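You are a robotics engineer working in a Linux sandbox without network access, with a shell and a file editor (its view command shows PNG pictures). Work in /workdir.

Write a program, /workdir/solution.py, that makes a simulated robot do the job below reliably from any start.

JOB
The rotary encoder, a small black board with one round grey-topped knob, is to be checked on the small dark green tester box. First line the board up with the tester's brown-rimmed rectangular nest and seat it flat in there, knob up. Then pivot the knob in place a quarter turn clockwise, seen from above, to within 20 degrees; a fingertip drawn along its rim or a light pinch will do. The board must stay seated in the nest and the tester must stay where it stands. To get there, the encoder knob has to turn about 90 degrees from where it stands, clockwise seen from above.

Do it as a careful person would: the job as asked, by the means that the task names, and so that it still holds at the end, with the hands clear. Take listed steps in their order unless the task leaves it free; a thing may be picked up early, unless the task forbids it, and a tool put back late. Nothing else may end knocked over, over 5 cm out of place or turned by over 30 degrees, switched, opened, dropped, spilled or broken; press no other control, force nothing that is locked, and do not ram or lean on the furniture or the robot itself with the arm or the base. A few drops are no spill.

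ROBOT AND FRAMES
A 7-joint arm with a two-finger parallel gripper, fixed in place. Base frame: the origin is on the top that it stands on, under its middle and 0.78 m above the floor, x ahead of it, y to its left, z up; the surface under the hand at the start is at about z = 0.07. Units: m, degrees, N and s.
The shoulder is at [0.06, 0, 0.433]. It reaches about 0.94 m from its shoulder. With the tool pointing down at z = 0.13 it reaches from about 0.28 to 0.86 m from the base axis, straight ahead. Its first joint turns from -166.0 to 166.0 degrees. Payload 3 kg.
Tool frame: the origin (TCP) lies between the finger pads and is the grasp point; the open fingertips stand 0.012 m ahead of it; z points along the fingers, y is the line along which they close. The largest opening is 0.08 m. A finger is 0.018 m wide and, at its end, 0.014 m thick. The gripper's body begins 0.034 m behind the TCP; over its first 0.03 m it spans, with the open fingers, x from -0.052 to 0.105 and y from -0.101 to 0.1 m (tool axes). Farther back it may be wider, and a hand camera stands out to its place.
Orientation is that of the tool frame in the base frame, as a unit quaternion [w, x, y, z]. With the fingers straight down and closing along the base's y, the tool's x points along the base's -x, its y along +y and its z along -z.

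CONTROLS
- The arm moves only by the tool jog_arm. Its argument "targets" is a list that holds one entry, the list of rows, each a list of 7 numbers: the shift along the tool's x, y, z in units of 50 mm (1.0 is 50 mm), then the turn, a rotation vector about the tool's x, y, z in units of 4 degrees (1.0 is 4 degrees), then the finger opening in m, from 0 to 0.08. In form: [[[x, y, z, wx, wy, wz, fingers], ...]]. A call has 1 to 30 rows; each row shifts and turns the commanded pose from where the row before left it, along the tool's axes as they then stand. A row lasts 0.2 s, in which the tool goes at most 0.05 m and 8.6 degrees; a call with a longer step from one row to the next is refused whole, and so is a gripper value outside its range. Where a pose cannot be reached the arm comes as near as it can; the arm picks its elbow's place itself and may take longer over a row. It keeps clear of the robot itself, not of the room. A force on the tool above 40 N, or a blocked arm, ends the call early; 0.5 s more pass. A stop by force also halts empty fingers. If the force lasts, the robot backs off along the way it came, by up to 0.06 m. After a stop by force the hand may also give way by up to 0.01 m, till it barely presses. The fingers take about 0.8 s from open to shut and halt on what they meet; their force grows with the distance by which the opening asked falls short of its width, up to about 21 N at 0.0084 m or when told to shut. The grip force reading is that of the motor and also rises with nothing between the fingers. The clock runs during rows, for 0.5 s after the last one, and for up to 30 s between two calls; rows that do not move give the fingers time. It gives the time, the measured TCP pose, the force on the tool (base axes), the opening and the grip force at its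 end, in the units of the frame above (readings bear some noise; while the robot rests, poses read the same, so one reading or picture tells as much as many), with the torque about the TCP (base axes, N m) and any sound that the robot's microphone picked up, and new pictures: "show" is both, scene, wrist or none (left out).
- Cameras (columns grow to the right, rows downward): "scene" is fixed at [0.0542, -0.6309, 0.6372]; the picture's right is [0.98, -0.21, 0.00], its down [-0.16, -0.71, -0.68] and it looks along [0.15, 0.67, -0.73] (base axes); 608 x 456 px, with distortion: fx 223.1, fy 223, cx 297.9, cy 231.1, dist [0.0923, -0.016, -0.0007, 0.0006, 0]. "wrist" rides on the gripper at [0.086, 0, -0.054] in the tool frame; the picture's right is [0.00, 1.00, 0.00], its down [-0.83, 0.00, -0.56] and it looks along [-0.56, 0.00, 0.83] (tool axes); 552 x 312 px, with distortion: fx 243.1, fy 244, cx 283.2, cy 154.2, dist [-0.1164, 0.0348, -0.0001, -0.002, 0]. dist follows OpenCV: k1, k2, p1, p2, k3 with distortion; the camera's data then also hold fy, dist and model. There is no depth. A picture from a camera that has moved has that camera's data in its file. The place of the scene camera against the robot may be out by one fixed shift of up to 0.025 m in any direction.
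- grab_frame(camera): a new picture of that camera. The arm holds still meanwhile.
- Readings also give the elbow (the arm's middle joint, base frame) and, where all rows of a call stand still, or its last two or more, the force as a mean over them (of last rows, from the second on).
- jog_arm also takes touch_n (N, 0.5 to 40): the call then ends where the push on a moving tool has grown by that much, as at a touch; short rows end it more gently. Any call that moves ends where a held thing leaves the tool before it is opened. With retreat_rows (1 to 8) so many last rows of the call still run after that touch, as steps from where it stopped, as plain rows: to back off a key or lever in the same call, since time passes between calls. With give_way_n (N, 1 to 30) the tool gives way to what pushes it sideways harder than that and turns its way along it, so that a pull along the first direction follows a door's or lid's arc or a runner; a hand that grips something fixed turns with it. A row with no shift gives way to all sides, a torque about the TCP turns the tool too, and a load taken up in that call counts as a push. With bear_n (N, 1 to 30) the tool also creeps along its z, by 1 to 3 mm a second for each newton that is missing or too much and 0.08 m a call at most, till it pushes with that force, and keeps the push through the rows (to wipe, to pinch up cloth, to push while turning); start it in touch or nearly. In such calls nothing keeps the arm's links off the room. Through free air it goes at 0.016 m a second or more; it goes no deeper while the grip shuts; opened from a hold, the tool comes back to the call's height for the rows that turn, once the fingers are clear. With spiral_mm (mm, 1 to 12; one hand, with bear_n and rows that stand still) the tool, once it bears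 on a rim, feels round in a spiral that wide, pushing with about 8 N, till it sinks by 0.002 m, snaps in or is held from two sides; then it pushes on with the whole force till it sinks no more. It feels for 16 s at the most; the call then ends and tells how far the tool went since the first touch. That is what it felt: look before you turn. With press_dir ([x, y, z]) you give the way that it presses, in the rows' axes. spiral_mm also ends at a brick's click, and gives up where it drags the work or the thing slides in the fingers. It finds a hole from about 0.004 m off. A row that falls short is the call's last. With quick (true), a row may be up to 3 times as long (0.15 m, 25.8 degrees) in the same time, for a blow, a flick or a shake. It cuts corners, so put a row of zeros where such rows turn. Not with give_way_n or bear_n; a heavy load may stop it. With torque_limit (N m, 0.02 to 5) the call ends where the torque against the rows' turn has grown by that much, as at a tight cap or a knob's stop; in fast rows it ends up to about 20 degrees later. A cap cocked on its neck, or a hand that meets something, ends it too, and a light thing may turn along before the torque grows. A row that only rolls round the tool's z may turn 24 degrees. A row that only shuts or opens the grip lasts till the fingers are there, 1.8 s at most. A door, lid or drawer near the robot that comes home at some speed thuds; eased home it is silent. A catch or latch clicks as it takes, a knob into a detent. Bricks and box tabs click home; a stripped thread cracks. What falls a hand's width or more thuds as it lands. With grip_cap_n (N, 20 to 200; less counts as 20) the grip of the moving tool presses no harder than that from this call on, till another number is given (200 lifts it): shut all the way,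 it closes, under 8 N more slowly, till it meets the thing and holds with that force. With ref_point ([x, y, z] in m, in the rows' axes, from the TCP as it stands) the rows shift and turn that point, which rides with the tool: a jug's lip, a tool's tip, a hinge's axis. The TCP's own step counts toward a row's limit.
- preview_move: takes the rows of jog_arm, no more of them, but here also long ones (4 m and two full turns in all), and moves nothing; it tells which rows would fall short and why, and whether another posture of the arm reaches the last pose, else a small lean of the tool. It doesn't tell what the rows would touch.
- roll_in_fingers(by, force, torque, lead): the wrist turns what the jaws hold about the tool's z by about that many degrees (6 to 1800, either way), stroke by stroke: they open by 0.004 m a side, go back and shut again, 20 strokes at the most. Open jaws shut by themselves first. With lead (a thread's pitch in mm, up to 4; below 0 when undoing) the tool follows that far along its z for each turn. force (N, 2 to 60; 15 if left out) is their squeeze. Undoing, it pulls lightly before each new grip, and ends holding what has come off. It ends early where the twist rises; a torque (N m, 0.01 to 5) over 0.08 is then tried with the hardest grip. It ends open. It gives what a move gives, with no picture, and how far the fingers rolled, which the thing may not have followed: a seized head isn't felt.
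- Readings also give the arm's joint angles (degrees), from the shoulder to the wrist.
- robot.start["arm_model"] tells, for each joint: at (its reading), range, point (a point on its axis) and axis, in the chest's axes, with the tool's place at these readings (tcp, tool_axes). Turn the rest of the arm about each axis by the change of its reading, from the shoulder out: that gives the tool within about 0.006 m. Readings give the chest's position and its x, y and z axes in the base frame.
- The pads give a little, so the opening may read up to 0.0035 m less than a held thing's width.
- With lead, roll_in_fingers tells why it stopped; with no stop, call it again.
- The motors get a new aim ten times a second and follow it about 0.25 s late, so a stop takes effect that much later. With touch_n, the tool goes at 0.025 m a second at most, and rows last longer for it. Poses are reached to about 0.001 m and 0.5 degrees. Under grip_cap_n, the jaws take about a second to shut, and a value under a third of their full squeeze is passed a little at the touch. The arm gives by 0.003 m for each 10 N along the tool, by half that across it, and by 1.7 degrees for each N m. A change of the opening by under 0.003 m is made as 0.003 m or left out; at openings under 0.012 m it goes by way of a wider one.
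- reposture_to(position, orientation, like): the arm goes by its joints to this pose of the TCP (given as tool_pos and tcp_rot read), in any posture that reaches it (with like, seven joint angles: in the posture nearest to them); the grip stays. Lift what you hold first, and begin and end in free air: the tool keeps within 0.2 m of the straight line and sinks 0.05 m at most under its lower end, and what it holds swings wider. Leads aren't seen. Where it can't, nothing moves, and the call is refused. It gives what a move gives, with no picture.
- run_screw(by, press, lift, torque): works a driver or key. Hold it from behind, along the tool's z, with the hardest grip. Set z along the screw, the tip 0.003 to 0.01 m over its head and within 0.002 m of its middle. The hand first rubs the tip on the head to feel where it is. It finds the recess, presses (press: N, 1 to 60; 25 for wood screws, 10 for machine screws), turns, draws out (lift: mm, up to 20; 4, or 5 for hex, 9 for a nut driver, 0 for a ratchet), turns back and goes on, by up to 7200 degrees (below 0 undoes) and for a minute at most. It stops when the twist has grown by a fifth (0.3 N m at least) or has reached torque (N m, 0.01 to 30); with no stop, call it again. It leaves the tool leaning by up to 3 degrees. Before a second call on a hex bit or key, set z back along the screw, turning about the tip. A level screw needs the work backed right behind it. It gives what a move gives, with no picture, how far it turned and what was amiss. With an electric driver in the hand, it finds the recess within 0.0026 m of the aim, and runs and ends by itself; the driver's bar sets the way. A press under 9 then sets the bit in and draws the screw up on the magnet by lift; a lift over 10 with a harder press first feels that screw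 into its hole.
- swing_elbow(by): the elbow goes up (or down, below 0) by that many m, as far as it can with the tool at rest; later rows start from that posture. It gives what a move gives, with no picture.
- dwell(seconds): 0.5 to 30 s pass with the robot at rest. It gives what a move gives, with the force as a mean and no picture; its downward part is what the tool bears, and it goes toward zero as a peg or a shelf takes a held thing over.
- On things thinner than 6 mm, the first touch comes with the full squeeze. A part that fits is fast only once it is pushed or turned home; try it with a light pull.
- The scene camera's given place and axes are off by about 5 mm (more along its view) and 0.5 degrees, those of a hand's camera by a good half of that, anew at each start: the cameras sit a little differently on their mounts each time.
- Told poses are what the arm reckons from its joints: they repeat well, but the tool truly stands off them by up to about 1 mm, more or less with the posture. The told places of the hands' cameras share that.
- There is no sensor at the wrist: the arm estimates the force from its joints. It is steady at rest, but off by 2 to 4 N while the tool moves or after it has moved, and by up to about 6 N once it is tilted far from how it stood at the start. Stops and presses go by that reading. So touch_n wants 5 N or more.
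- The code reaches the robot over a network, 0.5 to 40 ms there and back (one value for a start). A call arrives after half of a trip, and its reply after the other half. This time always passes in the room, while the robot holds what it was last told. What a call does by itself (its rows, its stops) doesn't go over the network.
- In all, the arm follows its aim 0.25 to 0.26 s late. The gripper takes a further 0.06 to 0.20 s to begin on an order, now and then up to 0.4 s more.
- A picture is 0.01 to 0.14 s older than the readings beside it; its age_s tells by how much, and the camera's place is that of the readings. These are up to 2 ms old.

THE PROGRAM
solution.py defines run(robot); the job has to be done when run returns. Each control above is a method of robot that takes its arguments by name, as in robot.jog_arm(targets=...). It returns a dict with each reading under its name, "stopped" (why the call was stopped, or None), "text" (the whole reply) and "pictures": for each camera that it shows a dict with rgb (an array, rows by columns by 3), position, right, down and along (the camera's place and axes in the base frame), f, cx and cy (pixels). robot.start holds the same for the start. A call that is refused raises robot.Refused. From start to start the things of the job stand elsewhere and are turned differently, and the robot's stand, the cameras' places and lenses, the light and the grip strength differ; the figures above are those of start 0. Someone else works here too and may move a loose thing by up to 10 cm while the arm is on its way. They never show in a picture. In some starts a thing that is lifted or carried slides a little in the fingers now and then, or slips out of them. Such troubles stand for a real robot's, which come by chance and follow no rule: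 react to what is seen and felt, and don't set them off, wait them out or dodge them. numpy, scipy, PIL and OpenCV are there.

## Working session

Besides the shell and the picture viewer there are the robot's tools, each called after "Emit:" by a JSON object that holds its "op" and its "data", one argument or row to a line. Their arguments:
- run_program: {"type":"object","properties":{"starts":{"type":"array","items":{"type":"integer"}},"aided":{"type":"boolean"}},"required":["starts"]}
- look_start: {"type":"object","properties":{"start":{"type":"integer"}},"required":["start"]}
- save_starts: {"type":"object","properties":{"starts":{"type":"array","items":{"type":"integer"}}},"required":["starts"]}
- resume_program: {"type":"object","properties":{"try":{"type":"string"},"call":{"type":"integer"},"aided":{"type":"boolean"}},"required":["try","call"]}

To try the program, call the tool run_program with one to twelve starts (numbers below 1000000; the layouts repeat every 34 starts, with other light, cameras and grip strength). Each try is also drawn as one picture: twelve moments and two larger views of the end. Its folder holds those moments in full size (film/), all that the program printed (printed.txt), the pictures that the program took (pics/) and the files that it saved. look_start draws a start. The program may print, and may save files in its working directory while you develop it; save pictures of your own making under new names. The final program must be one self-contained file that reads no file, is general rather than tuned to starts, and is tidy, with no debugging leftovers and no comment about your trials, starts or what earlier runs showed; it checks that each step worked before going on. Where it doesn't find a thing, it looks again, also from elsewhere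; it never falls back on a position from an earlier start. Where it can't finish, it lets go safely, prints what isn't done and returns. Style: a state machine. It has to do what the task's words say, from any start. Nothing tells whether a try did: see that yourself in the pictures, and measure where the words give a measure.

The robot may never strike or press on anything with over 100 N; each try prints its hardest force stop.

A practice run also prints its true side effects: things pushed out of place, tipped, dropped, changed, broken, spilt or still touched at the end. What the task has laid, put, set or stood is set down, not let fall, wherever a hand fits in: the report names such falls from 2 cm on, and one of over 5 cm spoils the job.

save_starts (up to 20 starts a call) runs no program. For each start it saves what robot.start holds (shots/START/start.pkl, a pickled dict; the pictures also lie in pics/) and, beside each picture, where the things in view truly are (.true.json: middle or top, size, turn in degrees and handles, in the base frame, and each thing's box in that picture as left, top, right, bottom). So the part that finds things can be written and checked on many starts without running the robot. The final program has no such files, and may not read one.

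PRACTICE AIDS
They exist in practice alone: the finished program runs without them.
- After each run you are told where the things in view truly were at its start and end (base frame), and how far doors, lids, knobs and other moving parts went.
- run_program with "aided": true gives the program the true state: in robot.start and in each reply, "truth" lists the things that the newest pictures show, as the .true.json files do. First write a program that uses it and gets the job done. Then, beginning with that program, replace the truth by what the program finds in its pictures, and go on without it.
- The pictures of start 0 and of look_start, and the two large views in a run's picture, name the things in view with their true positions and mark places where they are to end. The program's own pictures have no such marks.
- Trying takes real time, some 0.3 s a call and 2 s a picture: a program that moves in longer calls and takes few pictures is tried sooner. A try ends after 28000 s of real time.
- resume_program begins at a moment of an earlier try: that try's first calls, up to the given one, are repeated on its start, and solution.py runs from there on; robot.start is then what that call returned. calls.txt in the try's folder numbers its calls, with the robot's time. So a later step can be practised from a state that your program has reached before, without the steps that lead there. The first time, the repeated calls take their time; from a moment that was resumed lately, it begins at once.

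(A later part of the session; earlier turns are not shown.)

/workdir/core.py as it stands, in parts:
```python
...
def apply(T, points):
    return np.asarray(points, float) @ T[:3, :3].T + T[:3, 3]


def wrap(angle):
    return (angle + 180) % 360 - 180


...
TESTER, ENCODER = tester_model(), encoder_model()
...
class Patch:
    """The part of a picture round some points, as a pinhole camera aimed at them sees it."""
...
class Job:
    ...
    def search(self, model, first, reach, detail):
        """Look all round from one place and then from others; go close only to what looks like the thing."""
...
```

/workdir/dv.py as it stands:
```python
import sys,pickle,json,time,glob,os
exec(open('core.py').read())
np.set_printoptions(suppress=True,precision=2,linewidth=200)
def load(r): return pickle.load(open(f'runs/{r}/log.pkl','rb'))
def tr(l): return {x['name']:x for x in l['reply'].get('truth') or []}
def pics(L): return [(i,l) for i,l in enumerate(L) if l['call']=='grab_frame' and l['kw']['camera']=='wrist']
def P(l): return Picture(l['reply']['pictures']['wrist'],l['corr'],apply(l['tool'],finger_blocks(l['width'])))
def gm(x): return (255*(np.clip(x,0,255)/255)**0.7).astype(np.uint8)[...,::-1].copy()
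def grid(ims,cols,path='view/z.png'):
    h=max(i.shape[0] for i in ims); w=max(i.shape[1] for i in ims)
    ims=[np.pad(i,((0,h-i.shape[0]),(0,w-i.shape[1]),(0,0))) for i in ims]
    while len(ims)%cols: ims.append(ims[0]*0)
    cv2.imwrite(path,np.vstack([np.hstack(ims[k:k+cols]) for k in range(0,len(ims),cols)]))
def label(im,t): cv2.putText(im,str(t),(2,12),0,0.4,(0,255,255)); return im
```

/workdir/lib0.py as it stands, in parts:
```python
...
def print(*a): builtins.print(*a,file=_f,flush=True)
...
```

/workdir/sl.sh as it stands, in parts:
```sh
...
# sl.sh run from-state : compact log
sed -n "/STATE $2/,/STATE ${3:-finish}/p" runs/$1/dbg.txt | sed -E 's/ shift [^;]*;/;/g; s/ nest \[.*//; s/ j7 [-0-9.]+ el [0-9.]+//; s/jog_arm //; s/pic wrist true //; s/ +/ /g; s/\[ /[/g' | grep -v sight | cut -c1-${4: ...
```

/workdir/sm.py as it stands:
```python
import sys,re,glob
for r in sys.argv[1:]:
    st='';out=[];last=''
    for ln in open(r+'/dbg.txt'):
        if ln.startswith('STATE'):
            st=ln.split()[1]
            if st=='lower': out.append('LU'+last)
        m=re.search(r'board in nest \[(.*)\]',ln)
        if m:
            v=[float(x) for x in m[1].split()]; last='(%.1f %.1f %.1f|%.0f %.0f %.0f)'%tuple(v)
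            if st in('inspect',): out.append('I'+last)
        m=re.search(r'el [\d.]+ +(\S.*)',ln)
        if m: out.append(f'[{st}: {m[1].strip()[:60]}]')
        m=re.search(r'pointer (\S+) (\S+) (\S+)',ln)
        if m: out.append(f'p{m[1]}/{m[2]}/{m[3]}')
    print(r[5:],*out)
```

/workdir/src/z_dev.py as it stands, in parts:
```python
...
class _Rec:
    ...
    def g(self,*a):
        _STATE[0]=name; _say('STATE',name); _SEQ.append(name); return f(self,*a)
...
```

Emit:
{"op": "run_program", "data": {
  "starts": [51,52,53,54,55,56,57,58,59,60,61,62],
  "aided": true
}}

```text
start 51: the program ran to its end; ended at 82 s after 54 calls; force stops 0; side effects: none; picture: runs/018_start51/film.png
truly, at the start (base frame, m): rotary encoder middle [0.216, -0.592, 0.077], turned -100.0 degrees; encoder nest top [0.358, -0.471, 0.09], turned -45.0 degrees; encoder knob middle [0.213, -0.592, 0.093], turned to 0.0 degrees (shut 0.0, open 360.0); tare button middle [0.255, -0.213, 0.089], slid to -0.0 (shut 0.0, open 0.002); parts scale middle [0.264, -0.165, 0.08], turned -45.0 degrees; encoder tester middle [0.374, -0.486, 0.083], turned -45.0 degrees; encoder tester switch middle [0.386, -0.514, 0.094], turned to 12.0 degrees (shut -12.0, open 12.0)
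truly, at the end (base frame, m): rotary encoder middle [0.358, -0.469, 0.097], turned -45.0 degrees; encoder nest top [0.358, -0.471, 0.09], turned -45.0 degrees; encoder knob middle [0.356, -0.471, 0.113], turned to 90.1 degrees (shut 0.0, open 360.0); encoder tester switch middle [0.386, -0.514, 0.094], turned to 12.0 degrees (shut -12.0, open 12.0); encoder tester middle [0.373, -0.486, 0.083], turned -45.0 degrees; probe lead middle [0.543, -0.483, 0.077]; probe lead middle [0.612, -0.456, 0.08]; meter dial middle [0.629, -0.36, 0.11], turned to -60.0 degrees (shut -60.0, open 60.0); multimeter middle [0.634, -0.356, 0.093], turned -45.0 degrees; reflow hot plate middle [0.54, -0.231, 0.104], turned -45.0 degrees; test probe middle [0.707, -0.544, 0.077], turned -45.0 degrees; test probe middle [0.743, -0.509, 0.077], turned -45.0 degrees; power resistor middle [0.758, -0.458, 0.077], turned -45.0 degrees
truly, parts that move: encoder knob turns from 0 (shut) to 360 (open) degrees: 0 at the start, 0 to 90.2 on the way, 90.1 at the end; tare button slides from 0 (shut) to 2 (open) mm: -0 at the start, -0 to -0 on the way, -0 at the end; encoder tester switch turns from -12 (shut) to 12 (open) degrees: 12 at the start, 12 to 12 on the way, 12 at the end; hot plate switch turns from -12 (shut) to 12 (open) degrees: -12 at the start, -12 to -12 on the way, -12 at the end; meter dial turns from -60 (shut) to 60 (open) degrees: -60 at the start, -60 to -60 on the way, -60 at the end; grey fan switch turns from -12 (shut) to 12 (open) degrees: -12 at the start, -12 to -12 on the way, -12 at the end
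The board is seated and the knob is turned by 89 degrees clockwise.
grasp carry line_up lower inspect turn inspect finish

start 52: the program ran to its end; ended at 99 s after 67 calls; force stops 0; side effects: none; picture: runs/018_start52/film.png
truly, at the start (base frame, m): rotary encoder middle [0.046, -0.475, 0.077], turned -132.0 degrees; encoder nest top [0.316, -0.499, 0.09], turned -45.0 degrees; encoder knob middle [0.044, -0.472, 0.093], turned to 0.0 degrees (shut 0.0, open 360.0)
truly, at the end (base frame, m): rotary encoder middle [0.315, -0.499, 0.097], turned -46.0 degrees; encoder nest top [0.316, -0.499, 0.09], turned -45.0 degrees; encoder knob middle [0.313, -0.501, 0.113], turned to 87.6 degrees (shut 0.0, open 360.0); encoder tester switch middle [0.343, -0.542, 0.094], turned to 12.0 degrees (shut -12.0, open 12.0); encoder tester middle [0.331, -0.515, 0.083], turned -45.0 degrees; hot plate switch middle [0.456, -0.326, 0.097], turned to -12.0 degrees (shut -12.0, open 12.0); probe lead middle [0.543, -0.554, 0.077]; tare button middle [0.212, -0.242, 0.089], slid to -0.0 (shut 0.0, open 0.002); probe lead middle [0.612, -0.527, 0.08]; reflow hot plate middle [0.54, -0.302, 0.104], turned -45.0 degrees; multimeter middle [0.634, -0.427, 0.093], turned -45.0 degrees; parts scale middle [0.221, -0.193, 0.08], turned -45.0 degrees; test probe middle [0.707, -0.615, 0.077], turned -45.0 degrees; grey fan switch middle [0.579, -0.181, 0.088], turned to -12.0 degrees (shut -12.0, open 12.0); test probe middle [0.743, -0.58, 0.077], turned -45.0 degrees
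truly, parts that move: encoder knob turns from 0 (shut) to 360 (open) degrees: 0 at the start, 0 to 91.4 on the way, 87.6 at the end; encoder tester switch turns from -12 (shut) to 12 (open) degrees: 12 at the start, 12 to 12 on the way, 12 at the end; hot plate switch turns from -12 (shut) to 12 (open) degrees: -12 at the start, -12 to -12 on the way, -12 at the end; tare button slides from 0 (shut) to 2 (open) mm: -0 at the start, -0 to -0 on the way, -0 at the end; meter dial turns from -60 (shut) to 60 (open) degrees: -60 at the start, -60 to -60 on the way, -60 at the end; grey fan switch turns from -12 (shut) to 12 (open) degrees: -12 at the start, -12 to -12 on the way, -12 at the end
The board is seated and the knob is turned by 89 degrees clockwise.
grasp carry line_up lower inspect turn inspect turn inspect finish

start 53: the program ran to its end; ended at 85 s after 64 calls; force stops 0; side effects: none; picture: runs/018_start53/film.png
truly, at the start (base frame, m): rotary encoder middle [0.189, -0.478, 0.077], turned -94.0 degrees; encoder nest top [0.342, -0.603, 0.09], turned -45.0 degrees; encoder knob middle [0.185, -0.478, 0.093], turned to 0.0 degrees (shut 0.0, open 360.0); tare button middle [0.238, -0.346, 0.089], slid to -0.0 (shut 0.0, open 0.002); hot plate switch middle [0.456, -0.326, 0.097], turned to -12.0 degrees (shut -12.0, open 12.0); parts scale middle [0.248, -0.297, 0.08], turned -45.0 degrees; encoder tester middle [0.357, -0.619, 0.083], turned -45.0 degrees; encoder tester switch middle [0.37, -0.646, 0.094], turned to 12.0 degrees (shut -12.0, open 12.0); reflow hot plate middle [0.54, -0.302, 0.104], turned -45.0 degrees; probe lead middle [0.543, -0.554, 0.077]; meter dial middle [0.629, -0.431, 0.11], turned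 to -60.0 degrees (shut -60.0, open 60.0); multimeter middle [0.634, -0.427, 0.093], turned -45.0 degrees; display module middle [0.616, -0.115, 0.293], turned -42.0 degrees; probe lead middle [0.612, -0.527, 0.08]; display module middle [0.578, -0.077, 0.293], turned -46.0 degrees; grey fan rotor middle [0.571, -0.114, 0.17], turned to -0.0 degrees (shut 0.0, open 360.0)
truly, at the end (base frame, m): rotary encoder middle [0.342, -0.601, 0.097], turned -44.0 degrees; encoder nest top [0.341, -0.602, 0.09], turned -45.0 degrees; encoder knob middle [0.34, -0.603, 0.113], turned to 90.4 degrees (shut 0.0, open 360.0); encoder tester switch middle [0.369, -0.645, 0.094], turned to 12.0 degrees (shut -12.0, open 12.0); encoder tester middle [0.357, -0.618, 0.083], turned -45.0 degrees; probe lead middle [0.543, -0.554, 0.077]; probe lead middle [0.612, -0.527, 0.08]; tare button middle [0.238, -0.346, 0.089], slid to -0.0 (shut 0.0, open 0.002); hot plate switch middle [0.456, -0.326, 0.097], turned to -12.0 degrees (shut -12.0, open 12.0); parts scale middle [0.248, -0.297, 0.08], turned -45.0 degrees; multimeter middle [0.634, -0.427, 0.093], turned -45.0 degrees; test probe middle [0.707, -0.615, 0.077], turned -45.0 degrees; reflow hot plate middle [0.54, -0.302, 0.104], turned -45.0 degrees; test probe middle [0.743, -0.58, 0.077], turned -45.0 degrees
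truly, parts that move: encoder knob turns from 0 (shut) to 360 (open) degrees: 0 at the start, -0.6 to 90.4 on the way, 90.4 at the end; tare button slides from 0 (shut) to 2 (open) mm: -0 at the start, -0 to -0 on the way, -0 at the end; hot plate switch turns from -12 (shut) to 12 (open) degrees: -12 at the start, -12 to -12 on the way, -12 at the end; encoder tester switch turns from -12 (shut) to 12 (open) degrees: 12 at the start, 12 to 12 on the way, 12 at the end; meter dial turns from -60 (shut) to 60 (open) degrees: -60 at the start, -60 to -60 on the way, -60 at the end; grey fan rotor turns from 0 (shut) to 360 (open) degrees: -0 at the start, -0 to -0 on the way, -0 at the end
The board is seated and the knob is turned by 92 degrees clockwise.
grasp carry line_up lower inspect turn inspect finish

start 54: the program ran to its end; ended at 80 s after 55 calls; force stops 0; side effects: none; picture: runs/018_start54/film.png
truly, at the start (base frame, m): rotary encoder middle [0.201, -0.455, 0.077], turned -113.0 degrees; encoder nest top [0.327, -0.547, 0.09], turned -45.0 degrees; encoder knob middle [0.198, -0.454, 0.093], turned to 0.0 degrees (shut 0.0, open 360.0)
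truly, at the end (base frame, m): rotary encoder middle [0.326, -0.547, 0.097], turned -45.0 degrees; encoder nest top [0.327, -0.547, 0.09], turned -45.0 degrees; encoder knob middle [0.324, -0.549, 0.113], turned to 91.7 degrees (shut 0.0, open 360.0); encoder tester switch middle [0.355, -0.59, 0.094], turned to 12.0 degrees (shut -12.0, open 12.0); encoder tester middle [0.342, -0.563, 0.083], turned -45.0 degrees; probe lead middle [0.543, -0.484, 0.077]; probe lead middle [0.611, -0.456, 0.08]; multimeter middle [0.634, -0.356, 0.093], turned -45.0 degrees; test probe middle [0.707, -0.544, 0.077], turned -45.0 degrees; reflow hot plate middle [0.54, -0.231, 0.104], turned -45.0 degrees; test probe middle [0.742, -0.509, 0.077], turned -45.0 degrees
truly, parts that move: encoder knob turns from 0 (shut) to 360 (open) degrees: 0 at the start, -0.2 to 91.7 on the way, 91.7 at the end; encoder tester switch turns from -12 (shut) to 12 (open) degrees: 12 at the start, 12 to 12 on the way, 12 at the end; hot plate switch turns from -12 (shut) to 12 (open) degrees: -12 at the start, -12 to -12 on the way, -12 at the end; meter dial turns from -60 (shut) to 60 (open) degrees: -60 at the start, -60 to -60 on the way, -60 at the end; tare button slides from 0 (shut) to 2 (open) mm: -0 at the start, -0 to -0 on the way, -0 at the end
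The board is seated and the knob is turned by 92 degrees clockwise.
grasp carry line_up lower inspect turn inspect finish

start 55: the program ran to its end; ended at 88 s after 52 calls; force stops 0; side effects: none; picture: runs/018_start55/film.png
truly, at the start (base frame, m): rotary encoder middle [0.249, -0.71, 0.077], turned 138.0 degrees; encoder nest top [0.33, -0.514, 0.09], turned -45.0 degrees; encoder knob middle [0.251, -0.708, 0.093], turned to 0.0 degrees (shut 0.0, open 360.0)
truly, at the end (base frame, m): rotary encoder middle [0.331, -0.513, 0.097], turned -44.0 degrees; encoder nest top [0.33, -0.514, 0.09], turned -45.0 degrees; encoder knob middle [0.329, -0.516, 0.113], turned to 90.8 degrees (shut 0.0, open 360.0); encoder tester switch middle [0.358, -0.557, 0.094], turned to 12.0 degrees (shut -12.0, open 12.0); encoder tester middle [0.346, -0.529, 0.083], turned -45.0 degrees; probe lead middle [0.543, -0.554, 0.077]; hot plate switch middle [0.456, -0.326, 0.097], turned to -12.0 degrees (shut -12.0, open 12.0); probe lead middle [0.612, -0.527, 0.08]; meter dial middle [0.629, -0.431, 0.11], turned to -60.0 degrees (shut -60.0, open 60.0); reflow hot plate middle [0.54, -0.302, 0.104], turned -45.0 degrees; multimeter middle [0.634, -0.427, 0.093], turned -45.0 degrees; test probe middle [0.707, -0.615, 0.077], turned -45.0 degrees; test probe middle [0.743, -0.58, 0.077], turned -45.0 degrees
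truly, parts that move: encoder knob turns from 0 (shut) to 360 (open) degrees: 0 at the start, -0.1 to 90.8 on the way, 90.8 at the end; encoder tester switch turns from -12 (shut) to 12 (open) degrees: 12 at the start, 12 to 12 on the way, 12 at the end; hot plate switch turns from -12 (shut) to 12 (open) degrees: -12 at the start, -12 to -12 on the way, -12 at the end; tare button slides from 0 (shut) to 2 (open) mm: -0 at the start, -0 to -0 on the way, -0 at the end; meter dial turns from -60 (shut) to 60 (open) degrees: -60 at the start, -60 to -60 on the way, -60 at the end; grey fan switch turns from -12 (shut) to 12 (open) degrees: -12 at the start, -12 to -12 on the way, -12 at the end
The board is seated and the knob is turned by 90 degrees clockwise.
grasp carry line_up lower inspect turn inspect finish

start 56: the program ran to its end; ended at 89 s after 52 calls; force stops 0; side effects: none; picture: runs/018_start56/film.png
truly, at the start (base frame, m): rotary encoder middle [0.219, -0.49, 0.077], turned 60.0 degrees; encoder nest top [0.362, -0.475, 0.09], turned -45.0 degrees; encoder knob middle [0.222, -0.492, 0.093], turned to 0.0 degrees (shut 0.0, open 360.0); tare button middle [0.259, -0.218, 0.089], slid to -0.0 (shut 0.0, open 0.002)
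truly, at the end (base frame, m): rotary encoder middle [0.362, -0.474, 0.097], turned -44.0 degrees; encoder nest top [0.362, -0.475, 0.09], turned -45.0 degrees; encoder knob middle [0.36, -0.476, 0.113], turned to 91.7 degrees (shut 0.0, open 360.0); encoder tester switch middle [0.39, -0.518, 0.094], turned to 12.0 degrees (shut -12.0, open 12.0); encoder tester middle [0.378, -0.491, 0.083], turned -45.0 degrees; probe lead middle [0.578, -0.519, 0.077]; hot plate switch middle [0.491, -0.291, 0.097], turned to -12.0 degrees (shut -12.0, open 12.0); probe lead middle [0.647, -0.492, 0.08]; meter dial middle [0.665, -0.396, 0.11], turned to -60.0 degrees (shut -60.0, open 60.0); reflow hot plate middle [0.575, -0.266, 0.104], turned -45.0 degrees; multimeter middle [0.669, -0.392, 0.093], turned -45.0 degrees; test probe middle [0.742, -0.58, 0.077], turned -45.0 degrees; test probe middle [0.778, -0.544, 0.077], turned -45.0 degrees
truly, parts that move: encoder knob turns from 0 (shut) to 360 (open) degrees: 0 at the start, 0 to 91.7 on the way, 91.7 at the end; tare button slides from 0 (shut) to 2 (open) mm: -0 at the start, -0 to -0 on the way, -0 at the end; encoder tester switch turns from -12 (shut) to 12 (open) degrees: 12 at the start, 12 to 12 on the way, 12 at the end; hot plate switch turns from -12 (shut) to 12 (open) degrees: -12 at the start, -12 to -12 on the way, -12 at the end; meter dial turns from -60 (shut) to 60 (open) degrees: -60 at the start, -60 to -60 on the way, -60 at the end; grey fan switch turns from -12 (shut) to 12 (open) degrees: -12 at the start, -12 to -12 on the way, -12 at the end
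The board is seated and the knob is turned by 91 degrees clockwise.
grasp carry line_up lower inspect turn inspect finish

start 57: the program ran to its end; ended at 232 s after 198 calls; force stops 0; side effects: none; picture: runs/018_start57/film.png
truly, at the start (base frame, m): rotary encoder middle [0.23, -0.634, 0.077], turned -80.0 degrees; encoder nest top [0.322, -0.694, 0.09], turned -45.0 degrees; encoder knob middle [0.227, -0.635, 0.093], turned to 0.0 degrees (shut 0.0, open 360.0); tare button middle [0.219, -0.436, 0.089], slid to -0.0 (shut 0.0, open 0.002); parts scale middle [0.228, -0.387, 0.08], turned -45.0 degrees
truly, at the end (base frame, m): rotary encoder middle [0.384, -0.504, 0.077], turned -33.0 degrees; encoder nest top [0.322, -0.694, 0.09], turned -45.0 degrees; encoder knob middle [0.382, -0.506, 0.093], turned to 0.1 degrees (shut 0.0, open 360.0); hot plate switch middle [0.456, -0.397, 0.097], turned to -12.0 degrees (shut -12.0, open 12.0); tare button middle [0.219, -0.436, 0.089], slid to -0.0 (shut 0.0, open 0.002); reflow hot plate middle [0.54, -0.372, 0.104], turned -45.0 degrees; parts scale middle [0.228, -0.387, 0.08], turned -45.0 degrees; probe lead middle [0.543, -0.625, 0.077]; encoder tester middle [0.338, -0.709, 0.083], turned -45.0 degrees; encoder tester switch middle [0.35, -0.736, 0.094], turned to 12.0 degrees (shut -12.0, open 12.0); meter dial middle [0.63, -0.502, 0.11], turned to -60.0 degrees (shut -60.0, open 60.0); probe lead middle [0.612, -0.597, 0.08]; multimeter middle [0.634, -0.498, 0.093], turned -45.0 degrees; grey fan switch middle [0.579, -0.251, 0.088], turned to -12.0 degrees (shut -12.0, open 12.0); pasted circuit board middle [0.467, -0.184, 0.072], turned -45.0 degrees;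 grey fan rotor middle [0.571, -0.185, 0.17], turned to -0.0 degrees (shut 0.0, open 360.0)
truly, parts that move: encoder knob turns from 0 (shut) to 360 (open) degrees: 0 at the start, 0 to 0.1 on the way, 0.1 at the end; tare button slides from 0 (shut) to 2 (open) mm: -0 at the start, -0 to -0 on the way, -0 at the end; encoder tester switch turns from -12 (shut) to 12 (open) degrees: 12 at the start, 12 to 12 on the way, 12 at the end; hot plate switch turns from -12 (shut) to 12 (open) degrees: -12 at the start, -12 to -12 on the way, -12 at the end; meter dial turns from -60 (shut) to 60 (open) degrees: -60 at the start, -60 to -60 on the way, -60 at the end; grey fan switch turns from -12 (shut) to 12 (open) degrees: -12 at the start, -12 to -12 on the way, -12 at the end; grey fan rotor turns from 0 (shut) to 360 (open) degrees: -0 at the start, -0 to -0 on the way, -0 at the end
Not done: the step "find_again" did not work.
grasp find_again pick_up put_down find_again grasp find_again grasp find_again grasp find_again grasp find_again grasp find_again grasp find_again grasp find_again grasp find_again grasp find_again grasp find_again grasp give_up

start 58: the program ran to its end; ended at 84 s after 56 calls; force stops 0; side effects: none; picture: runs/018_start58/film.png
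truly, at the start (base frame, m): rotary encoder middle [0.205, -0.502, 0.077], turned 42.0 degrees; encoder nest top [0.325, -0.508, 0.09], turned -45.0 degrees; encoder knob middle [0.207, -0.504, 0.093], turned to 0.0 degrees (shut 0.0, open 360.0); encoder tester middle [0.34, -0.524, 0.083], turned -45.0 degrees; encoder tester switch middle [0.353, -0.551, 0.094], turned to 12.0 degrees (shut -12.0, open 12.0); tare button middle [0.221, -0.251, 0.089], slid to -0.0 (shut 0.0, open 0.002); parts scale middle [0.231, -0.202, 0.08], turned -45.0 degrees
truly, at the end (base frame, m): rotary encoder middle [0.325, -0.508, 0.097], turned -45.0 degrees; encoder nest top [0.325, -0.508, 0.09], turned -45.0 degrees; encoder knob middle [0.323, -0.51, 0.113], turned to 90.4 degrees (shut 0.0, open 360.0); encoder tester switch middle [0.353, -0.551, 0.094], turned to 12.0 degrees (shut -12.0, open 12.0); encoder tester middle [0.34, -0.524, 0.083], turned -45.0 degrees; probe lead middle [0.543, -0.554, 0.077]; hot plate switch middle [0.456, -0.326, 0.097], turned to -12.0 degrees (shut -12.0, open 12.0); probe lead middle [0.612, -0.527, 0.08]; tare button middle [0.221, -0.251, 0.089], slid to -0.0 (shut 0.0, open 0.002); reflow hot plate middle [0.54, -0.302, 0.104], turned -45.0 degrees; meter dial middle [0.629, -0.431, 0.11], turned to -60.0 degrees (shut -60.0, open 60.0); multimeter middle [0.634, -0.427, 0.093], turned -45.0 degrees; parts scale middle [0.231, -0.202, 0.08], turned -45.0 degrees; test probe middle [0.707, -0.615, 0.077], turned -45.0 degrees; test probe middle [0.743, -0.58, 0.077], turned -45.0 degrees
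truly, parts that move: encoder knob turns from 0 (shut) to 360 (open) degrees: 0 at the start, 0 to 90.4 on the way, 90.4 at the end; encoder tester switch turns from -12 (shut) to 12 (open) degrees: 12 at the start, 12 to 12 on the way, 12 at the end; tare button slides from 0 (shut) to 2 (open) mm: -0 at the start, -0 to -0 on the way, -0 at the end; hot plate switch turns from -12 (shut) to 12 (open) degrees: -12 at the start, -12 to -12 on the way, -12 at the end; meter dial turns from -60 (shut) to 60 (open) degrees: -60 at the start, -60 to -60 on the way, -60 at the end; grey fan switch turns from -12 (shut) to 12 (open) degrees: -12 at the start, -12 to -12 on the way, -12 at the end
The board is seated and the knob is turned by 92 degrees clockwise.
grasp find_again grasp carry line_up lower inspect turn inspect finish

start 59: the program ran to its end; ended at 87 s after 67 calls; force stops 0; side effects: none; picture: runs/018_start59/film.png
truly, at the start (base frame, m): rotary encoder middle [0.244, -0.489, 0.077], turned -28.0 degrees; encoder nest top [0.337, -0.537, 0.09], turned -45.0 degrees; encoder knob middle [0.243, -0.491, 0.093], turned to 0.0 degrees (shut 0.0, open 360.0)
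truly, at the end (base frame, m): rotary encoder middle [0.338, -0.537, 0.097], turned -45.0 degrees; encoder nest top [0.337, -0.537, 0.09], turned -45.0 degrees; encoder knob middle [0.335, -0.539, 0.113], turned to 88.4 degrees (shut 0.0, open 360.0); encoder tester switch middle [0.365, -0.58, 0.094], turned to 12.0 degrees (shut -12.0, open 12.0); encoder tester middle [0.352, -0.553, 0.083], turned -45.0 degrees; probe lead middle [0.543, -0.483, 0.077]; probe lead middle [0.612, -0.456, 0.08]; tare button middle [0.233, -0.28, 0.089], slid to -0.0 (shut 0.0, open 0.002); parts scale middle [0.243, -0.231, 0.08], turned -45.0 degrees; multimeter middle [0.634, -0.356, 0.093], turned -45.0 degrees; test probe middle [0.707, -0.544, 0.077], turned -45.0 degrees; test probe middle [0.743, -0.509, 0.077], turned -45.0 degrees
truly, parts that move: encoder knob turns from 0 (shut) to 360 (open) degrees: 0 at the start, 0 to 88.4 on the way, 88.4 at the end; encoder tester switch turns from -12 (shut) to 12 (open) degrees: 12 at the start, 12 to 12 on the way, 12 at the end; tare button slides from 0 (shut) to 2 (open) mm: -0 at the start, -0 to -0 on the way, -0 at the end; meter dial turns from -60 (shut) to 60 (open) degrees: -60 at the start, -60 to -60 on the way, -60 at the end; hot plate switch turns from -12 (shut) to 12 (open) degrees: -12 at the start, -12 to -12 on the way, -12 at the end
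The board is seated and the knob is turned by 87 degrees clockwise.
grasp find_again grasp carry line_up lower inspect turn inspect finish

start 60: the program ran to its end; ended at 78 s after 50 calls; force stops 0; side effects: none; picture: runs/018_start60/film.png
truly, at the start (base frame, m): rotary encoder middle [0.259, -0.593, 0.077], turned -97.0 degrees; encoder nest top [0.34, -0.453, 0.09], turned -45.0 degrees; encoder knob middle [0.256, -0.592, 0.093], turned to 0.0 degrees (shut 0.0, open 360.0); positioning module middle [0.576, -0.011, 0.36], turned -44.0 degrees; hot plate switch middle [0.456, -0.256, 0.097], turned to -12.0 degrees (shut -12.0, open 12.0); display module middle [0.616, -0.045, 0.293], turned -42.0 degrees; motion sensor board middle [0.667, -0.099, 0.297], turned -39.0 degrees; display module middle [0.578, -0.006, 0.293], turned -46.0 degrees; positioning drawer middle [0.614, -0.008, 0.37], slid to 0.0 (shut 0.0, open 0.115); motion sensor board middle [0.702, -0.135, 0.297], turned -37.0 degrees; reflow hot plate middle [0.54, -0.231, 0.104], turned -45.0 degrees; spares drawer middle [0.704, -0.098, 0.435], slid to 0.0 (shut 0.0, open 0.115); relays drawer middle [0.704, -0.098, 0.37], slid to 0.0 (shut 0.0, open 0.115); displays drawer middle [0.614, -0.008, 0.304], slid to 0.0 (shut 0.0, open 0.115); capacitor middle [0.472, 0.08, 0.437], turned -44.0 degrees; sensors drawer middle [0.704, -0.098, 0.304], slid to 0.0 (shut 0.0, open 0.115)
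truly, at the end (base frame, m): rotary encoder middle [0.341, -0.452, 0.097], turned -45.0 degrees; encoder nest top [0.34, -0.453, 0.09], turned -45.0 degrees; encoder knob middle [0.338, -0.455, 0.113], turned to 89.3 degrees (shut 0.0, open 360.0); encoder tester switch middle [0.368, -0.496, 0.094], turned to 12.0 degrees (shut -12.0, open 12.0); encoder tester middle [0.356, -0.469, 0.083], turned -45.0 degrees; probe lead middle [0.543, -0.483, 0.077]; hot plate switch middle [0.456, -0.256, 0.097], turned to -12.0 degrees (shut -12.0, open 12.0); probe lead middle [0.612, -0.456, 0.08]; meter dial middle [0.629, -0.36, 0.11], turned to -60.0 degrees (shut -60.0, open 60.0); reflow hot plate middle [0.54, -0.231, 0.104], turned -45.0 degrees; multimeter middle [0.634, -0.356, 0.093], turned -45.0 degrees; parts scale middle [0.246, -0.147, 0.08], turned -45.0 degrees; test probe middle [0.707, -0.544, 0.077], turned -45.0 degrees; test probe middle [0.743, -0.509, 0.077], turned -45.0 degrees; power resistor middle [0.758, -0.458, 0.077], turned -45.0 degrees
truly, parts that move: encoder knob turns from 0 (shut) to 360 (open) degrees: 0 at the start, -0.1 to 89.3 on the way, 89.3 at the end; hot plate switch turns from -12 (shut) to 12 (open) degrees: -12 at the start, -12 to -12 on the way, -12 at the end; positioning drawer slides from 0 (shut) to 115 (open) mm: 0 at the start, 0 to 0 on the way, 0 at the end; spares drawer slides from 0 (shut) to 115 (open) mm: 0 at the start, 0 to 0 on the way, 0 at the end; relays drawer slides from 0 (shut) to 115 (open) mm: 0 at the start, 0 to 0 on the way, 0 at the end; displays drawer slides from 0 (shut) to 115 (open) mm: 0 at the start, 0 to 0 on the way, 0 at the end; sensors drawer slides from 0 (shut) to 115 (open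) mm: 0 at the start, 0 to 0 on the way, 0 at the end; grey fan rotor turns from 0 (shut) to 360 (open) degrees: -0 at the start, -0 to -0 on the way, -0 at the end
The board is seated and the knob is turned by 90 degrees clockwise.
grasp carry line_up lower inspect turn inspect finish

start 61: the program ran to its end; ended at 88 s after 58 calls; force stops 0; side effects: none; picture: runs/018_start61/film.png
truly, at the start (base frame, m): rotary encoder middle [0.131, -0.523, 0.077], turned 164.0 degrees; encoder nest top [0.369, -0.481, 0.09], turned -45.0 degrees; encoder knob middle [0.132, -0.52, 0.093], turned to 0.0 degrees (shut 0.0, open 360.0); tare button middle [0.265, -0.224, 0.089], slid to -0.0 (shut 0.0, open 0.002); parts scale middle [0.274, -0.175, 0.08], turned -45.0 degrees; hot plate switch middle [0.491, -0.291, 0.097], turned to -12.0 degrees (shut -12.0, open 12.0); charger board middle [0.522, 0.044, 0.358], turned -49.0 degrees; small prototyping board middle [0.655, -0.075, 0.423], turned -37.0 degrees; encoder tester middle [0.384, -0.497, 0.083], turned -45.0 degrees; controller board middle [0.526, 0.048, 0.297], turned -49.0 degrees; controller board middle [0.563, 0.018, 0.297], turned -52.0 degrees; chargers drawer middle [0.56, 0.047, 0.37], slid to 0.0 (shut 0.0, open 0.115); encoder tester switch middle [0.397, -0.524, 0.094], turned to 12.0 degrees (shut -12.0, open 12.0); blank boards drawer middle [0.65, -0.043, 0.435], slid to -0.0 (shut 0.0, open 0.115); display module middle [0.651, -0.08, 0.293], turned -42.0 degrees; positioning drawer middle [0.65, -0.043, 0.37], slid to 0.0 (shut 0.0, open 0.115)
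truly, at the end (base frame, m): rotary encoder middle [0.369, -0.481, 0.097], turned -45.0 degrees; encoder nest top [0.369, -0.481, 0.09], turned -45.0 degrees; encoder knob middle [0.367, -0.483, 0.113], turned to 89.6 degrees (shut 0.0, open 360.0); encoder tester switch middle [0.397, -0.524, 0.094], turned to 12.0 degrees (shut -12.0, open 12.0); encoder tester middle [0.384, -0.497, 0.083], turned -45.0 degrees; probe lead middle [0.579, -0.519, 0.077]; hot plate switch middle [0.491, -0.291, 0.097], turned to -12.0 degrees (shut -12.0, open 12.0); probe lead middle [0.647, -0.491, 0.08]; meter dial middle [0.665, -0.396, 0.11], turned to -60.0 degrees (shut -60.0, open 60.0); tare button middle [0.265, -0.224, 0.089], slid to -0.0 (shut 0.0, open 0.002); reflow hot plate middle [0.575, -0.266, 0.104], turned -45.0 degrees; multimeter middle [0.669, -0.391, 0.093], turned -45.0 degrees; parts scale middle [0.274, -0.175, 0.08], turned -45.0 degrees; test probe middle [0.743, -0.58, 0.077], turned -45.0 degrees; test probe middle [0.778, -0.544, 0.077], turned -45.0 degrees
truly, parts that move: encoder knob turns from 0 (shut) to 360 (open) degrees: 0 at the start, 0 to 89.6 on the way, 89.6 at the end; tare button slides from 0 (shut) to 2 (open) mm: -0 at the start, -0 to -0 on the way, -0 at the end; hot plate switch turns from -12 (shut) to 12 (open) degrees: -12 at the start, -12 to -12 on the way, -12 at the end; chargers drawer slides from 0 (shut) to 115 (open) mm: 0 at the start, 0 to 0 on the way, 0 at the end; encoder tester switch turns from -12 (shut) to 12 (open) degrees: 12 at the start, 12 to 12 on the way, 12 at the end; blank boards drawer slides from 0 (shut) to 115 (open) mm: -0 at the start, -0 to -0 on the way, -0 at the end; positioning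 drawer slides from 0 (shut) to 115 (open) mm: 0 at the start, 0 to 0 on the way, 0 at the end; meter dial turns from -60 (shut) to 60 (open) degrees: -60 at the start, -60 to -60 on the way, -60 at the end
The board is seated and the knob is turned by 89 degrees clockwise.
grasp find_again grasp carry line_up lower inspect turn inspect finish

start 62: the program ran to its end; ended at 141 s after 94 calls; force stops 0; side effects: none; picture: runs/018_start62/film.png
truly, at the start (base frame, m): rotary encoder middle [0.313, -0.639, 0.077], turned -154.0 degrees; encoder nest top [0.349, -0.532, 0.09], turned -45.0 degrees; encoder knob middle [0.311, -0.636, 0.093], turned to 0.0 degrees (shut 0.0, open 360.0); tare button middle [0.245, -0.275, 0.089], slid to -0.0 (shut 0.0, open 0.002); parts scale middle [0.255, -0.226, 0.08], turned -45.0 degrees; hot plate switch middle [0.456, -0.326, 0.097], turned to -12.0 degrees (shut -12.0, open 12.0); controller board middle [0.49, 0.013, 0.297], turned -49.0 degrees; small prototyping board middle [0.583, -0.073, 0.423], turned -41.0 degrees; reflow hot plate middle [0.54, -0.302, 0.104], turned -45.0 degrees; grey fan rotor middle [0.571, -0.114, 0.17], turned to -0.0 degrees (shut 0.0, open 360.0); controllers drawer middle [0.524, 0.011, 0.304], slid to 0.0 (shut 0.0, open 0.115); pasted circuit board middle [0.407, -0.074, 0.072], turned -45.0 degrees; small prototyping board middle [0.619, -0.11, 0.423], turned -37.0 degrees; pasted circuit board middle [0.467, -0.113, 0.072], turned -45.0 degrees; positioning drawer middle [0.614, -0.079, 0.37], slid to 0.0 (shut 0.0, open 0.115); displays drawer middle [0.614, -0.079, 0.304], slid to 0.0 (shut 0.0, open 0.115)
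truly, at the end (base frame, m): rotary encoder middle [0.35, -0.532, 0.097], turned -45.0 degrees; encoder nest top [0.349, -0.532, 0.09], turned -45.0 degrees; encoder knob middle [0.348, -0.535, 0.113], turned to 88.7 degrees (shut 0.0, open 360.0); encoder tester switch middle [0.377, -0.575, 0.094], turned to 12.0 degrees (shut -12.0, open 12.0); encoder tester middle [0.365, -0.548, 0.083], turned -45.0 degrees; probe lead middle [0.543, -0.554, 0.077]; probe lead middle [0.612, -0.527, 0.08]; meter dial middle [0.629, -0.431, 0.11], turned to -60.0 degrees (shut -60.0, open 60.0); tare button middle [0.245, -0.275, 0.089], slid to -0.0 (shut 0.0, open 0.002); reflow hot plate middle [0.54, -0.302, 0.104], turned -45.0 degrees; multimeter middle [0.634, -0.427, 0.093], turned -45.0 degrees; parts scale middle [0.255, -0.226, 0.08], turned -45.0 degrees; test probe middle [0.707, -0.615, 0.077], turned -45.0 degrees; test probe middle [0.743, -0.58, 0.077], turned -45.0 degrees; power resistor middle [0.758, -0.529, 0.077], turned -45.0 degrees
truly, parts that move: encoder knob turns from 0 (shut) to 360 (open) degrees: 0 at the start, -0.1 to 88.7 on the way, 88.7 at the end; tare button slides from 0 (shut) to 2 (open) mm: -0 at the start, -0 to -0 on the way, -0 at the end; hot plate switch turns from -12 (shut) to 12 (open) degrees: -12 at the start, -12 to -12 on the way, -12 at the end; grey fan rotor turns from 0 (shut) to 360 (open) degrees: -0 at the start, -0 to -0 on the way, -0 at the end; controllers drawer slides from 0 (shut) to 115 (open) mm: 0 at the start, 0 to 0 on the way, 0 at the end; positioning drawer slides from 0 (shut) to 115 (open) mm: 0 at the start, 0 to 0 on the way, 0 at the end; displays drawer slides from 0 (shut) to 115 (open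) mm: 0 at the start, 0 to 0 on the way, 0 at the end; capacitors drawer slides from 0 (shut) to 115 (open) mm: 0 at the start, 0 to 0 on the way, 0 at the end
The board is seated and the knob is turned by 91 degrees clockwise.
grasp find_again grasp carry line_up find_again look_over_tester pick_up put_down find_again grasp carry line_up lower inspect turn inspect finish
```

```bash
cd /workdir && sed -n '/STATE put_down/,$p' runs/018_start57/dbg.txt | sed -E 's/ shift [^;]*;/;/g; s/ nest \[.*//; s/ el [0-9.]+//; s/jog_arm //; s/pic wrist true //; s/ +/ /g; s/\[ /[/g' | grep -v sight | cut -c1-150 | sed -n '1,62p'; grep -E "  cal " runs/018_start57/dbg.txt | tail -1
```

```text
STATE put_down
 landing (array([385. , -505. , 98.79]), 'lean', 0, 'tilt', 0)
 #35 t 65.9 p [299.6 -649. 132.2] F [2.1, 0.7, -0.7] w 0.014 32.9 j7 -43.4 
 #36 t 69.0 p [384. -505.6 132.9] F [2.8, 0.0, -0.3] w 0.014 32.9 j7 -27.6 
 #37 t 71.6 p [384.6 -506.7 116.9] F [1.5, 0.4, -0.2] w 0.014 33.0 j7 -73.0 
 #38 t 73.9 p [384.1 -506.2 99.7] F [1.2, 1.5, 1.3] w 0.014 33.1 j7 -72.8 
 #39 t 74.9 p [384.1 -506.1 99.6] F [1.2, 1.6, 1.4] w 0.032 0.1 j7 -72.8 
STATE find_again
 #40 t 76.2 p [383.5 -506. 159.3] F [-0.4, 0.4, -0.1] w 0.032 0.0 j7 -75.7 
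 #41 t 77.6 p [383.6 -506.1 159.3] F [-0.4, 0.5, -0.2] w 0.08 0.1 j7 -75.7 
 #42 t 78.5 p [383.1 -506.3 187.1] F [0.6, -1.1, -0.4] w 0.08 0.1 j7 -77.2 
 #43 t 79.8 p [364.2 -513.7 187.3] F [1.7, 0.7, 1.3] w 0.08 0.1 j7 -60.4 
 #44 enc [0.386, -0.504, 0.077] -34.0 0 knob [0.384, -0.507, 0.093] -0.0 nest None None
 fit E like 0.95 at [384.78 -504.78 69.34] yaw -34.5 tilt 0.0;
 fit E like 0.66 at [385.09 -504.44 69.33] yaw 146.0 tilt 0.0;
STATE grasp
 #45 t 82.9 p [383.8 -505.6 147.9] F [0.4, 0.3, 1.6] w 0.045 0.0 j7 -91.0 
 #46 enc [0.386, -0.504, 0.077] -34.0 0 knob [0.384, -0.507, 0.093] -0.0 nest None None
 fit E like 0.90 at [384.73 -504.67 69.33] yaw -34.3 tilt 0.0;
 pointer 272.0 56.1 4.9
 #47 t 84.3 p [383.9 -505.5 121.1] F [0.0, 0.2, 0.5] w 0.045 0.1 j7 -90.8 
 #48 enc [0.386, -0.504, 0.077] -34.0 0 knob [0.384, -0.507, 0.093] -0.0 nest None None
 fit E like 0.78 at [384.82 -504.7 69.38] yaw -34.9 tilt 0.0;
 #49 t 85.8 p [383.7 -505.8 98.1] F [2.0, 0.0, 0.1] w 0.045 0.0 j7 -88.3 
 #50 enc [0.386, -0.504, 0.077] -34.0 0 knob [0.384, -0.507, 0.093] -0.0 nest None None
 fit E like 0.72 at [384.4 -504.48 69.47] yaw -34.8 tilt 0.1;
 #51 t 87.5 p [383.7 -505.8 98.1] F [1.9, 0.1, 0.2] w 0.0136 33.0 j7 -88.3 
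 #52 enc [0.385, -0.504, 0.077] -34.0 0 knob [0.383, -0.507, 0.093] -0.0 nest None None
 fit E like 0.66 at [384.12 -504.19 69.47] yaw -34.7 tilt 0.1;
 #53 t 88.8 p [383.7 -505.8 98.1] F [1.9, 0.0, 0.1] w 0.0446 0.1 j7 -88.3 
STATE find_again
 #54 t 90.3 p [383.8 -505.8 159.7] F [3.3, 0.7, -1.2] w 0.0446 0.0 j7 -90.6 
 #55 t 91.5 p [384. -506.1 159.2] F [2.5, 1.1, -0.5] w 0.0796 0.1 j7 -90.6 
 #56 t 92.4 p [383.7 -505.8 186.7] F [0.6, 1.7, -0.2] w 0.0796 0.1 j7 -92.2 
 #57 t 94.0 p [365. -517.5 188.1] F [0.4, 0.9, 0.4] w 0.0796 0.1 j7 -69.3 
 #58 enc [0.386, -0.504, 0.077] -34.0 0 knob [0.384, -0.507, 0.093] -0.0 nest None None
 fit E like 0.95 at [384.7 -504.49 69.34] yaw -34.4 tilt 0.0;
 fit E like 0.64 at [384.88 -504.4 69.33] yaw 144.8 tilt 0.0;
STATE grasp
 #59 t 96.7 p [384.2 -505.8 148.2] F [2.5, -1.1, 0.0] w 0.0446 0.1 j7 -90.8 
 #60 enc [0.386, -0.504, 0.077] -34.0 0 knob [0.384, -0.507, 0.093] -0.0 nest None None
 fit E like 0.92 at [384.56 -504.4 69.33] yaw -34.7 tilt 0.0;
 #61 t 98.1 p [383.7 -505.8 120.9] F [0.6, -0.1, 0.9] w 0.0446 0.0 j7 -89.5 
 #62 enc [0.386, -0.504, 0.077] -34.0 0 knob [0.384, -0.507, 0.093] -0.0 nest None None
 fit E like 0.80 at [384.37 -504.25 69.38] yaw -34.8 tilt 0.0;
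 #63 t 99.5 p [384. -504.8 97.9] F [1.5, 1.1, 0.6] w 0.0446 0.1 j7 -88.3 
 #64 enc [0.386, -0.504, 0.077] -34.0 0 knob [0.384, -0.507, 0.093] -0.0 nest None None
 fit E like 0.71 at [384.42 -504.43 69.41] yaw -35.1 tilt 0.1;
 #65 t 100.4 p [383.9 -504.9 98.2] F [1.6, 1.0, 0.7] w 0.0446 0.0 j7 -88.3 
 #66 t 101.2 p [383.4 -506.2 98.1] F [0.3, 0.4, 1.2] w 0.0446 0.1 j7 -88.5 
 #67 t 101.9 p [383.5 -506.1 98.1] F [0.3, 0.5, 1.3] w 0.0446 0.1 j7 -88.5 
 #68 t 103.6 p [383.6 -506. 98.2] F [2.0, 0.9, 1.3] w 0.0136 32.9 j7 -88.5 
 #69 enc [0.385, -0.505, 0.077] -33.0 0 knob [0.383, -0.508, 0.093] -0.0 nest None None
 fit E like 0.68 at [384.26 -504.93 69.45] yaw -33.2 tilt 0.1;
 #70 t 104.8 p [383.6 -506. 98.1] F [2.0, 1.1, 1.3] w 0.0446 0.0 j7 -88.5 
STATE find_again
 #71 t 106.4 p [383.8 -505.8 158.7] F [1.0, 0.3, 1.0] w 0.0446 0.2 j7 -90.7 
 #72 t 107.5 p [383.8 -505.8 158.6] F [1.0, 0.4, 1.0] w 0.0796 0.0 j7 -90.7 
 #73 t 108.5 p [384. -505.3 187.9] F [1.4, 0.6, -0.8] w 0.0796 0.1 j7 -92.3 
 #74 t 110.0 p [364.8 -517.7 187.9] F [1.7, 0.9, -0.4] w 0.0796 0.1 j7 -69.2 
 #75 enc [0.385, -0.505, 0.077] -33.0 0 knob [0.384, -0.508, 0.093] -0.0 nest None None
 fit E like 0.94 at [384.6 -505.57 69.34] yaw -33.1 tilt 0.0;
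    cal [ 1.57  0.66  0.93 -0.14  0.17  0.15] [ 322.87 -691.85   89.33    0.      0.    -44.97] 0.67
```

```bash
cd /workdir && python sm.py runs/018_* | cut -c1-250
```

```text
018_start51 pNone/21.4/5.7 pNone/6.1/5.6 pNone/18.2/4.5 LU(-0.1 1.0 6.9|-0 -1 -0) I(-0.1 1.9 -0.2|0 0 1) p273.0/85.3/3.5 I(-0.9 1.4 0.1|0 0 -0) p184.0/78.4/4.0
018_start52 p275.0/33.2/3.8 LU(-0.2 -0.1 6.8|-0 0 0) I(-0.5 1.0 0.3|0 0 -0) p275.0/84.5/4.3 I(-0.9 2.0 0.2|0 0 1) p183.0/85.1/3.4 I(-0.3 0.5 0.0|0 -0 -1) p186.0/52.0/3.6
018_start53 p276.0/59.0/5.1 LU(0.1 1.4 6.7|-1 0 0) I(-0.8 1.0 0.4|0 0 0) p276.0/71.7/5.2 I(-0.8 1.6 0.0|-0 0 1) p184.0/75.4/2.8
018_start54 p274.0/49.9/5.2 LU(0.5 0.3 7.1|-0 -0 0) I(0.5 1.6 -0.5|-0 0 -0) p275.0/48.2/4.1 I(-0.5 -0.2 0.2|0 0 1) p182.0/65.4/2.2
018_start55 p274.0/84.2/5.0 LU(-0.1 0.4 7.1|-0 -0 0) I(0.2 1.2 -0.5|0 0 0) p274.0/100.4/5.9 I(0.1 1.0 -0.1|-0 0 1) p184.0/94.7/4.8
018_start56 pNone/14.5/5.0 pNone/2.9/2.2 pNone/5.1/3.3 LU(-0.4 0.4 7.0|-0 -0 -0) I(-0.3 0.5 -0.2|0 0 -1) pNone/17.9/5.2 I(-0.8 1.2 0.1|0 0 -1) p273.0/49.2/2.6 I(-0.8 1.4 0.1|0 0 1) p182.0/48.7/3.3
018_start57 p272.0/56.1/4.9
018_start58 pNone/19.4/7.6 p274.0/23.1/5.1 LU(-0.1 0.6 7.4|-0 -0 -0) I(-0.1 -0.0 -0.1|0 0 -1) p274.0/21.6/5.1 I(-0.0 1.0 -0.1|0 0 -0) p182.0/65.4/2.6
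018_start59 p276.0/79.0/6.2 LU(-0.5 0.4 7.1|-0 0 -0) I(-0.2 1.1 -0.1|-0 0 -0) p275.0/48.8/6.3 I(0.4 1.2 -0.2|-0 0 -1) p189.0/81.4/3.6
018_start60 pNone/25.4/7.7 pNone/6.8/6.3 p275.0/24.5/4.1 LU(0.4 0.3 7.5|-0 -0 0) I(-0.3 1.4 -1.0|0 0 0) p275.0/98.9/6.7 I(0.0 0.9 -0.3|0 0 -1) p185.0/99.7/4.1
018_start61 p274.0/66.7/5.8 LU(-0.0 -0.2 6.9|0 0 1) I(-0.0 0.5 -0.3|0 0 0) p275.0/116.8/3.9 I(0.6 0.5 -0.3|0 0 -2) p185.0/81.1/3.4
018_start62 p276.0/23.5/5.6 [carry: stopped in row 18: the held thing left the tool; the command] [put_down: stopped in row 15: the held thing left the tool; the command] LU(0.1 1.0 7.7|0 0 0) I(0.1 1.4 -0.4|0 0 0) p272.0/110.7/3.2 I(0.8 0.8 0.1|-0 0
```

```bash
cd /workdir && cat > d33.py <<'E'
from dv import *
import re
L=load('018_start57'); ims=[]
for i in (46,48,50,52):
    l=L[i]; p=P(l); T=L[i+1]['encoder']; pa=Patch(p,apply(T,ENCODER.points),10)
    ims.append(label(cv2.resize(gm(pa.rgb*(0.5+0.5*pa.valid[...,None])),(260,260),interpolation=cv2.INTER_CUBIC),i))
grid(ims,4)
# likeness by state, where the fit agrees with the truth or not
good={};bad={}
for r in sorted(glob.glob('runs/01[0-8]_*')):
    if not os.path.exists(r+'/dbg.txt'): continue
    state='';tr_=None
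    for ln in open(r+'/dbg.txt'):
        if ln.startswith('STATE'): state=ln.split()[1]
        m=re.search(r'#(\d+) pic wrist true enc (\[.*?\]) (\S+) (\S+) knob (\[.*?\])',ln)
        if m: tr_=(np.array(eval(m[5]))*1000,float(m[3]),float(m[4]),m[1])
        elif ' pic ' in ln: tr_=None
        m=re.search(r'fit E like (\S+) at \[(.*?)\] yaw (\S+) tilt (\S+)(.*?; T like (\S+))?',ln)
        if m and state in('grasp','line_up','lower','inspect','turn') and tr_ and (state=='grasp' or m[6]):
            p=np.array(m[2].split(),float); ok=norm(p[:2]-tr_[0][:2])<5 and abs(wrap(float(m[3])-tr_[1]))<8 and tr_[2]<12
            (good if ok else bad).setdefault(state,[]).append((float(m[1]),r[5:],tr_[3],m[6]))
for s in good:
    print(s,len(good[s]),'low good',sorted(good[s])[:1],np.percentile([g[0] for g in good[s]],[1,3,5,10,50]),'runs',sorted({g[1]:g[0] for g in sorted(good[s],reverse=True)}.items(),key=lambda x:x[1])[:5],'T',min(float(g[3] or 1) for g in good[s]))
    print('   bad',sorted(bad.get(s,[]),reverse=True)[:7])
E
python d33.py
```

```text
grasp 367 low good [(0.66, '018_start57', '140', None)] [0.67 0.71 0.72 0.78 0.87] runs [('018_start57', 0.66), ('016_start8', 0.74), ('017_start15', 0.75), ('017_start8', 0.76), ('015_start8', 0.76)] T 1.0
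   bad [(0.93, '018_start57', '25', None), (0.41, '018_start62', '21', None), (0.39, '018_start61', '23', None), (0.39, '014_start3', '24', None), (0.32, '017_start10', '22', None), (0.14, '017_start13', '21', None), (0.13, '010_start29', '23', None)]
line_up 95 low good [(0.43, '012_start30', '67', '0.85')] [0.43 0.7  0.7  0.7  0.78] runs [('012_start30', 0.43), ('018_start61', 0.69), ('014_start3', 0.7), ('011_start3', 0.7), ('018_start52', 0.7)] T 0.79
   bad []
lower 33 low good [(0.76, '017_start15', '84', '0.84')] [0.76 0.76 0.77 0.77 0.83] runs [('018_start52', 0.76), ('017_start15', 0.76), ('018_start61', 0.77), ('013_start27', 0.77), ('018_start55', 0.78)] T 0.77
   bad []
inspect 75 low good [(0.76, '011_start0', '38', '0.90')] [0.78 0.8  0.82 0.84 0.89] runs [('011_start0', 0.76), ('017_start15', 0.79), ('018_start61', 0.79), ('014_start5', 0.82), ('018_start55', 0.82)] T 0.85
   bad []
turn 35 low good [(0.76, '011_start3', '42', '0.91')] [0.76 0.77 0.78 0.79 0.86] runs [('011_start3', 0.76), ('013_start27', 0.77), ('018_start61', 0.78), ('014_start3', 0.78), ('011_start0', 0.81)] T 0.86
   bad []
```

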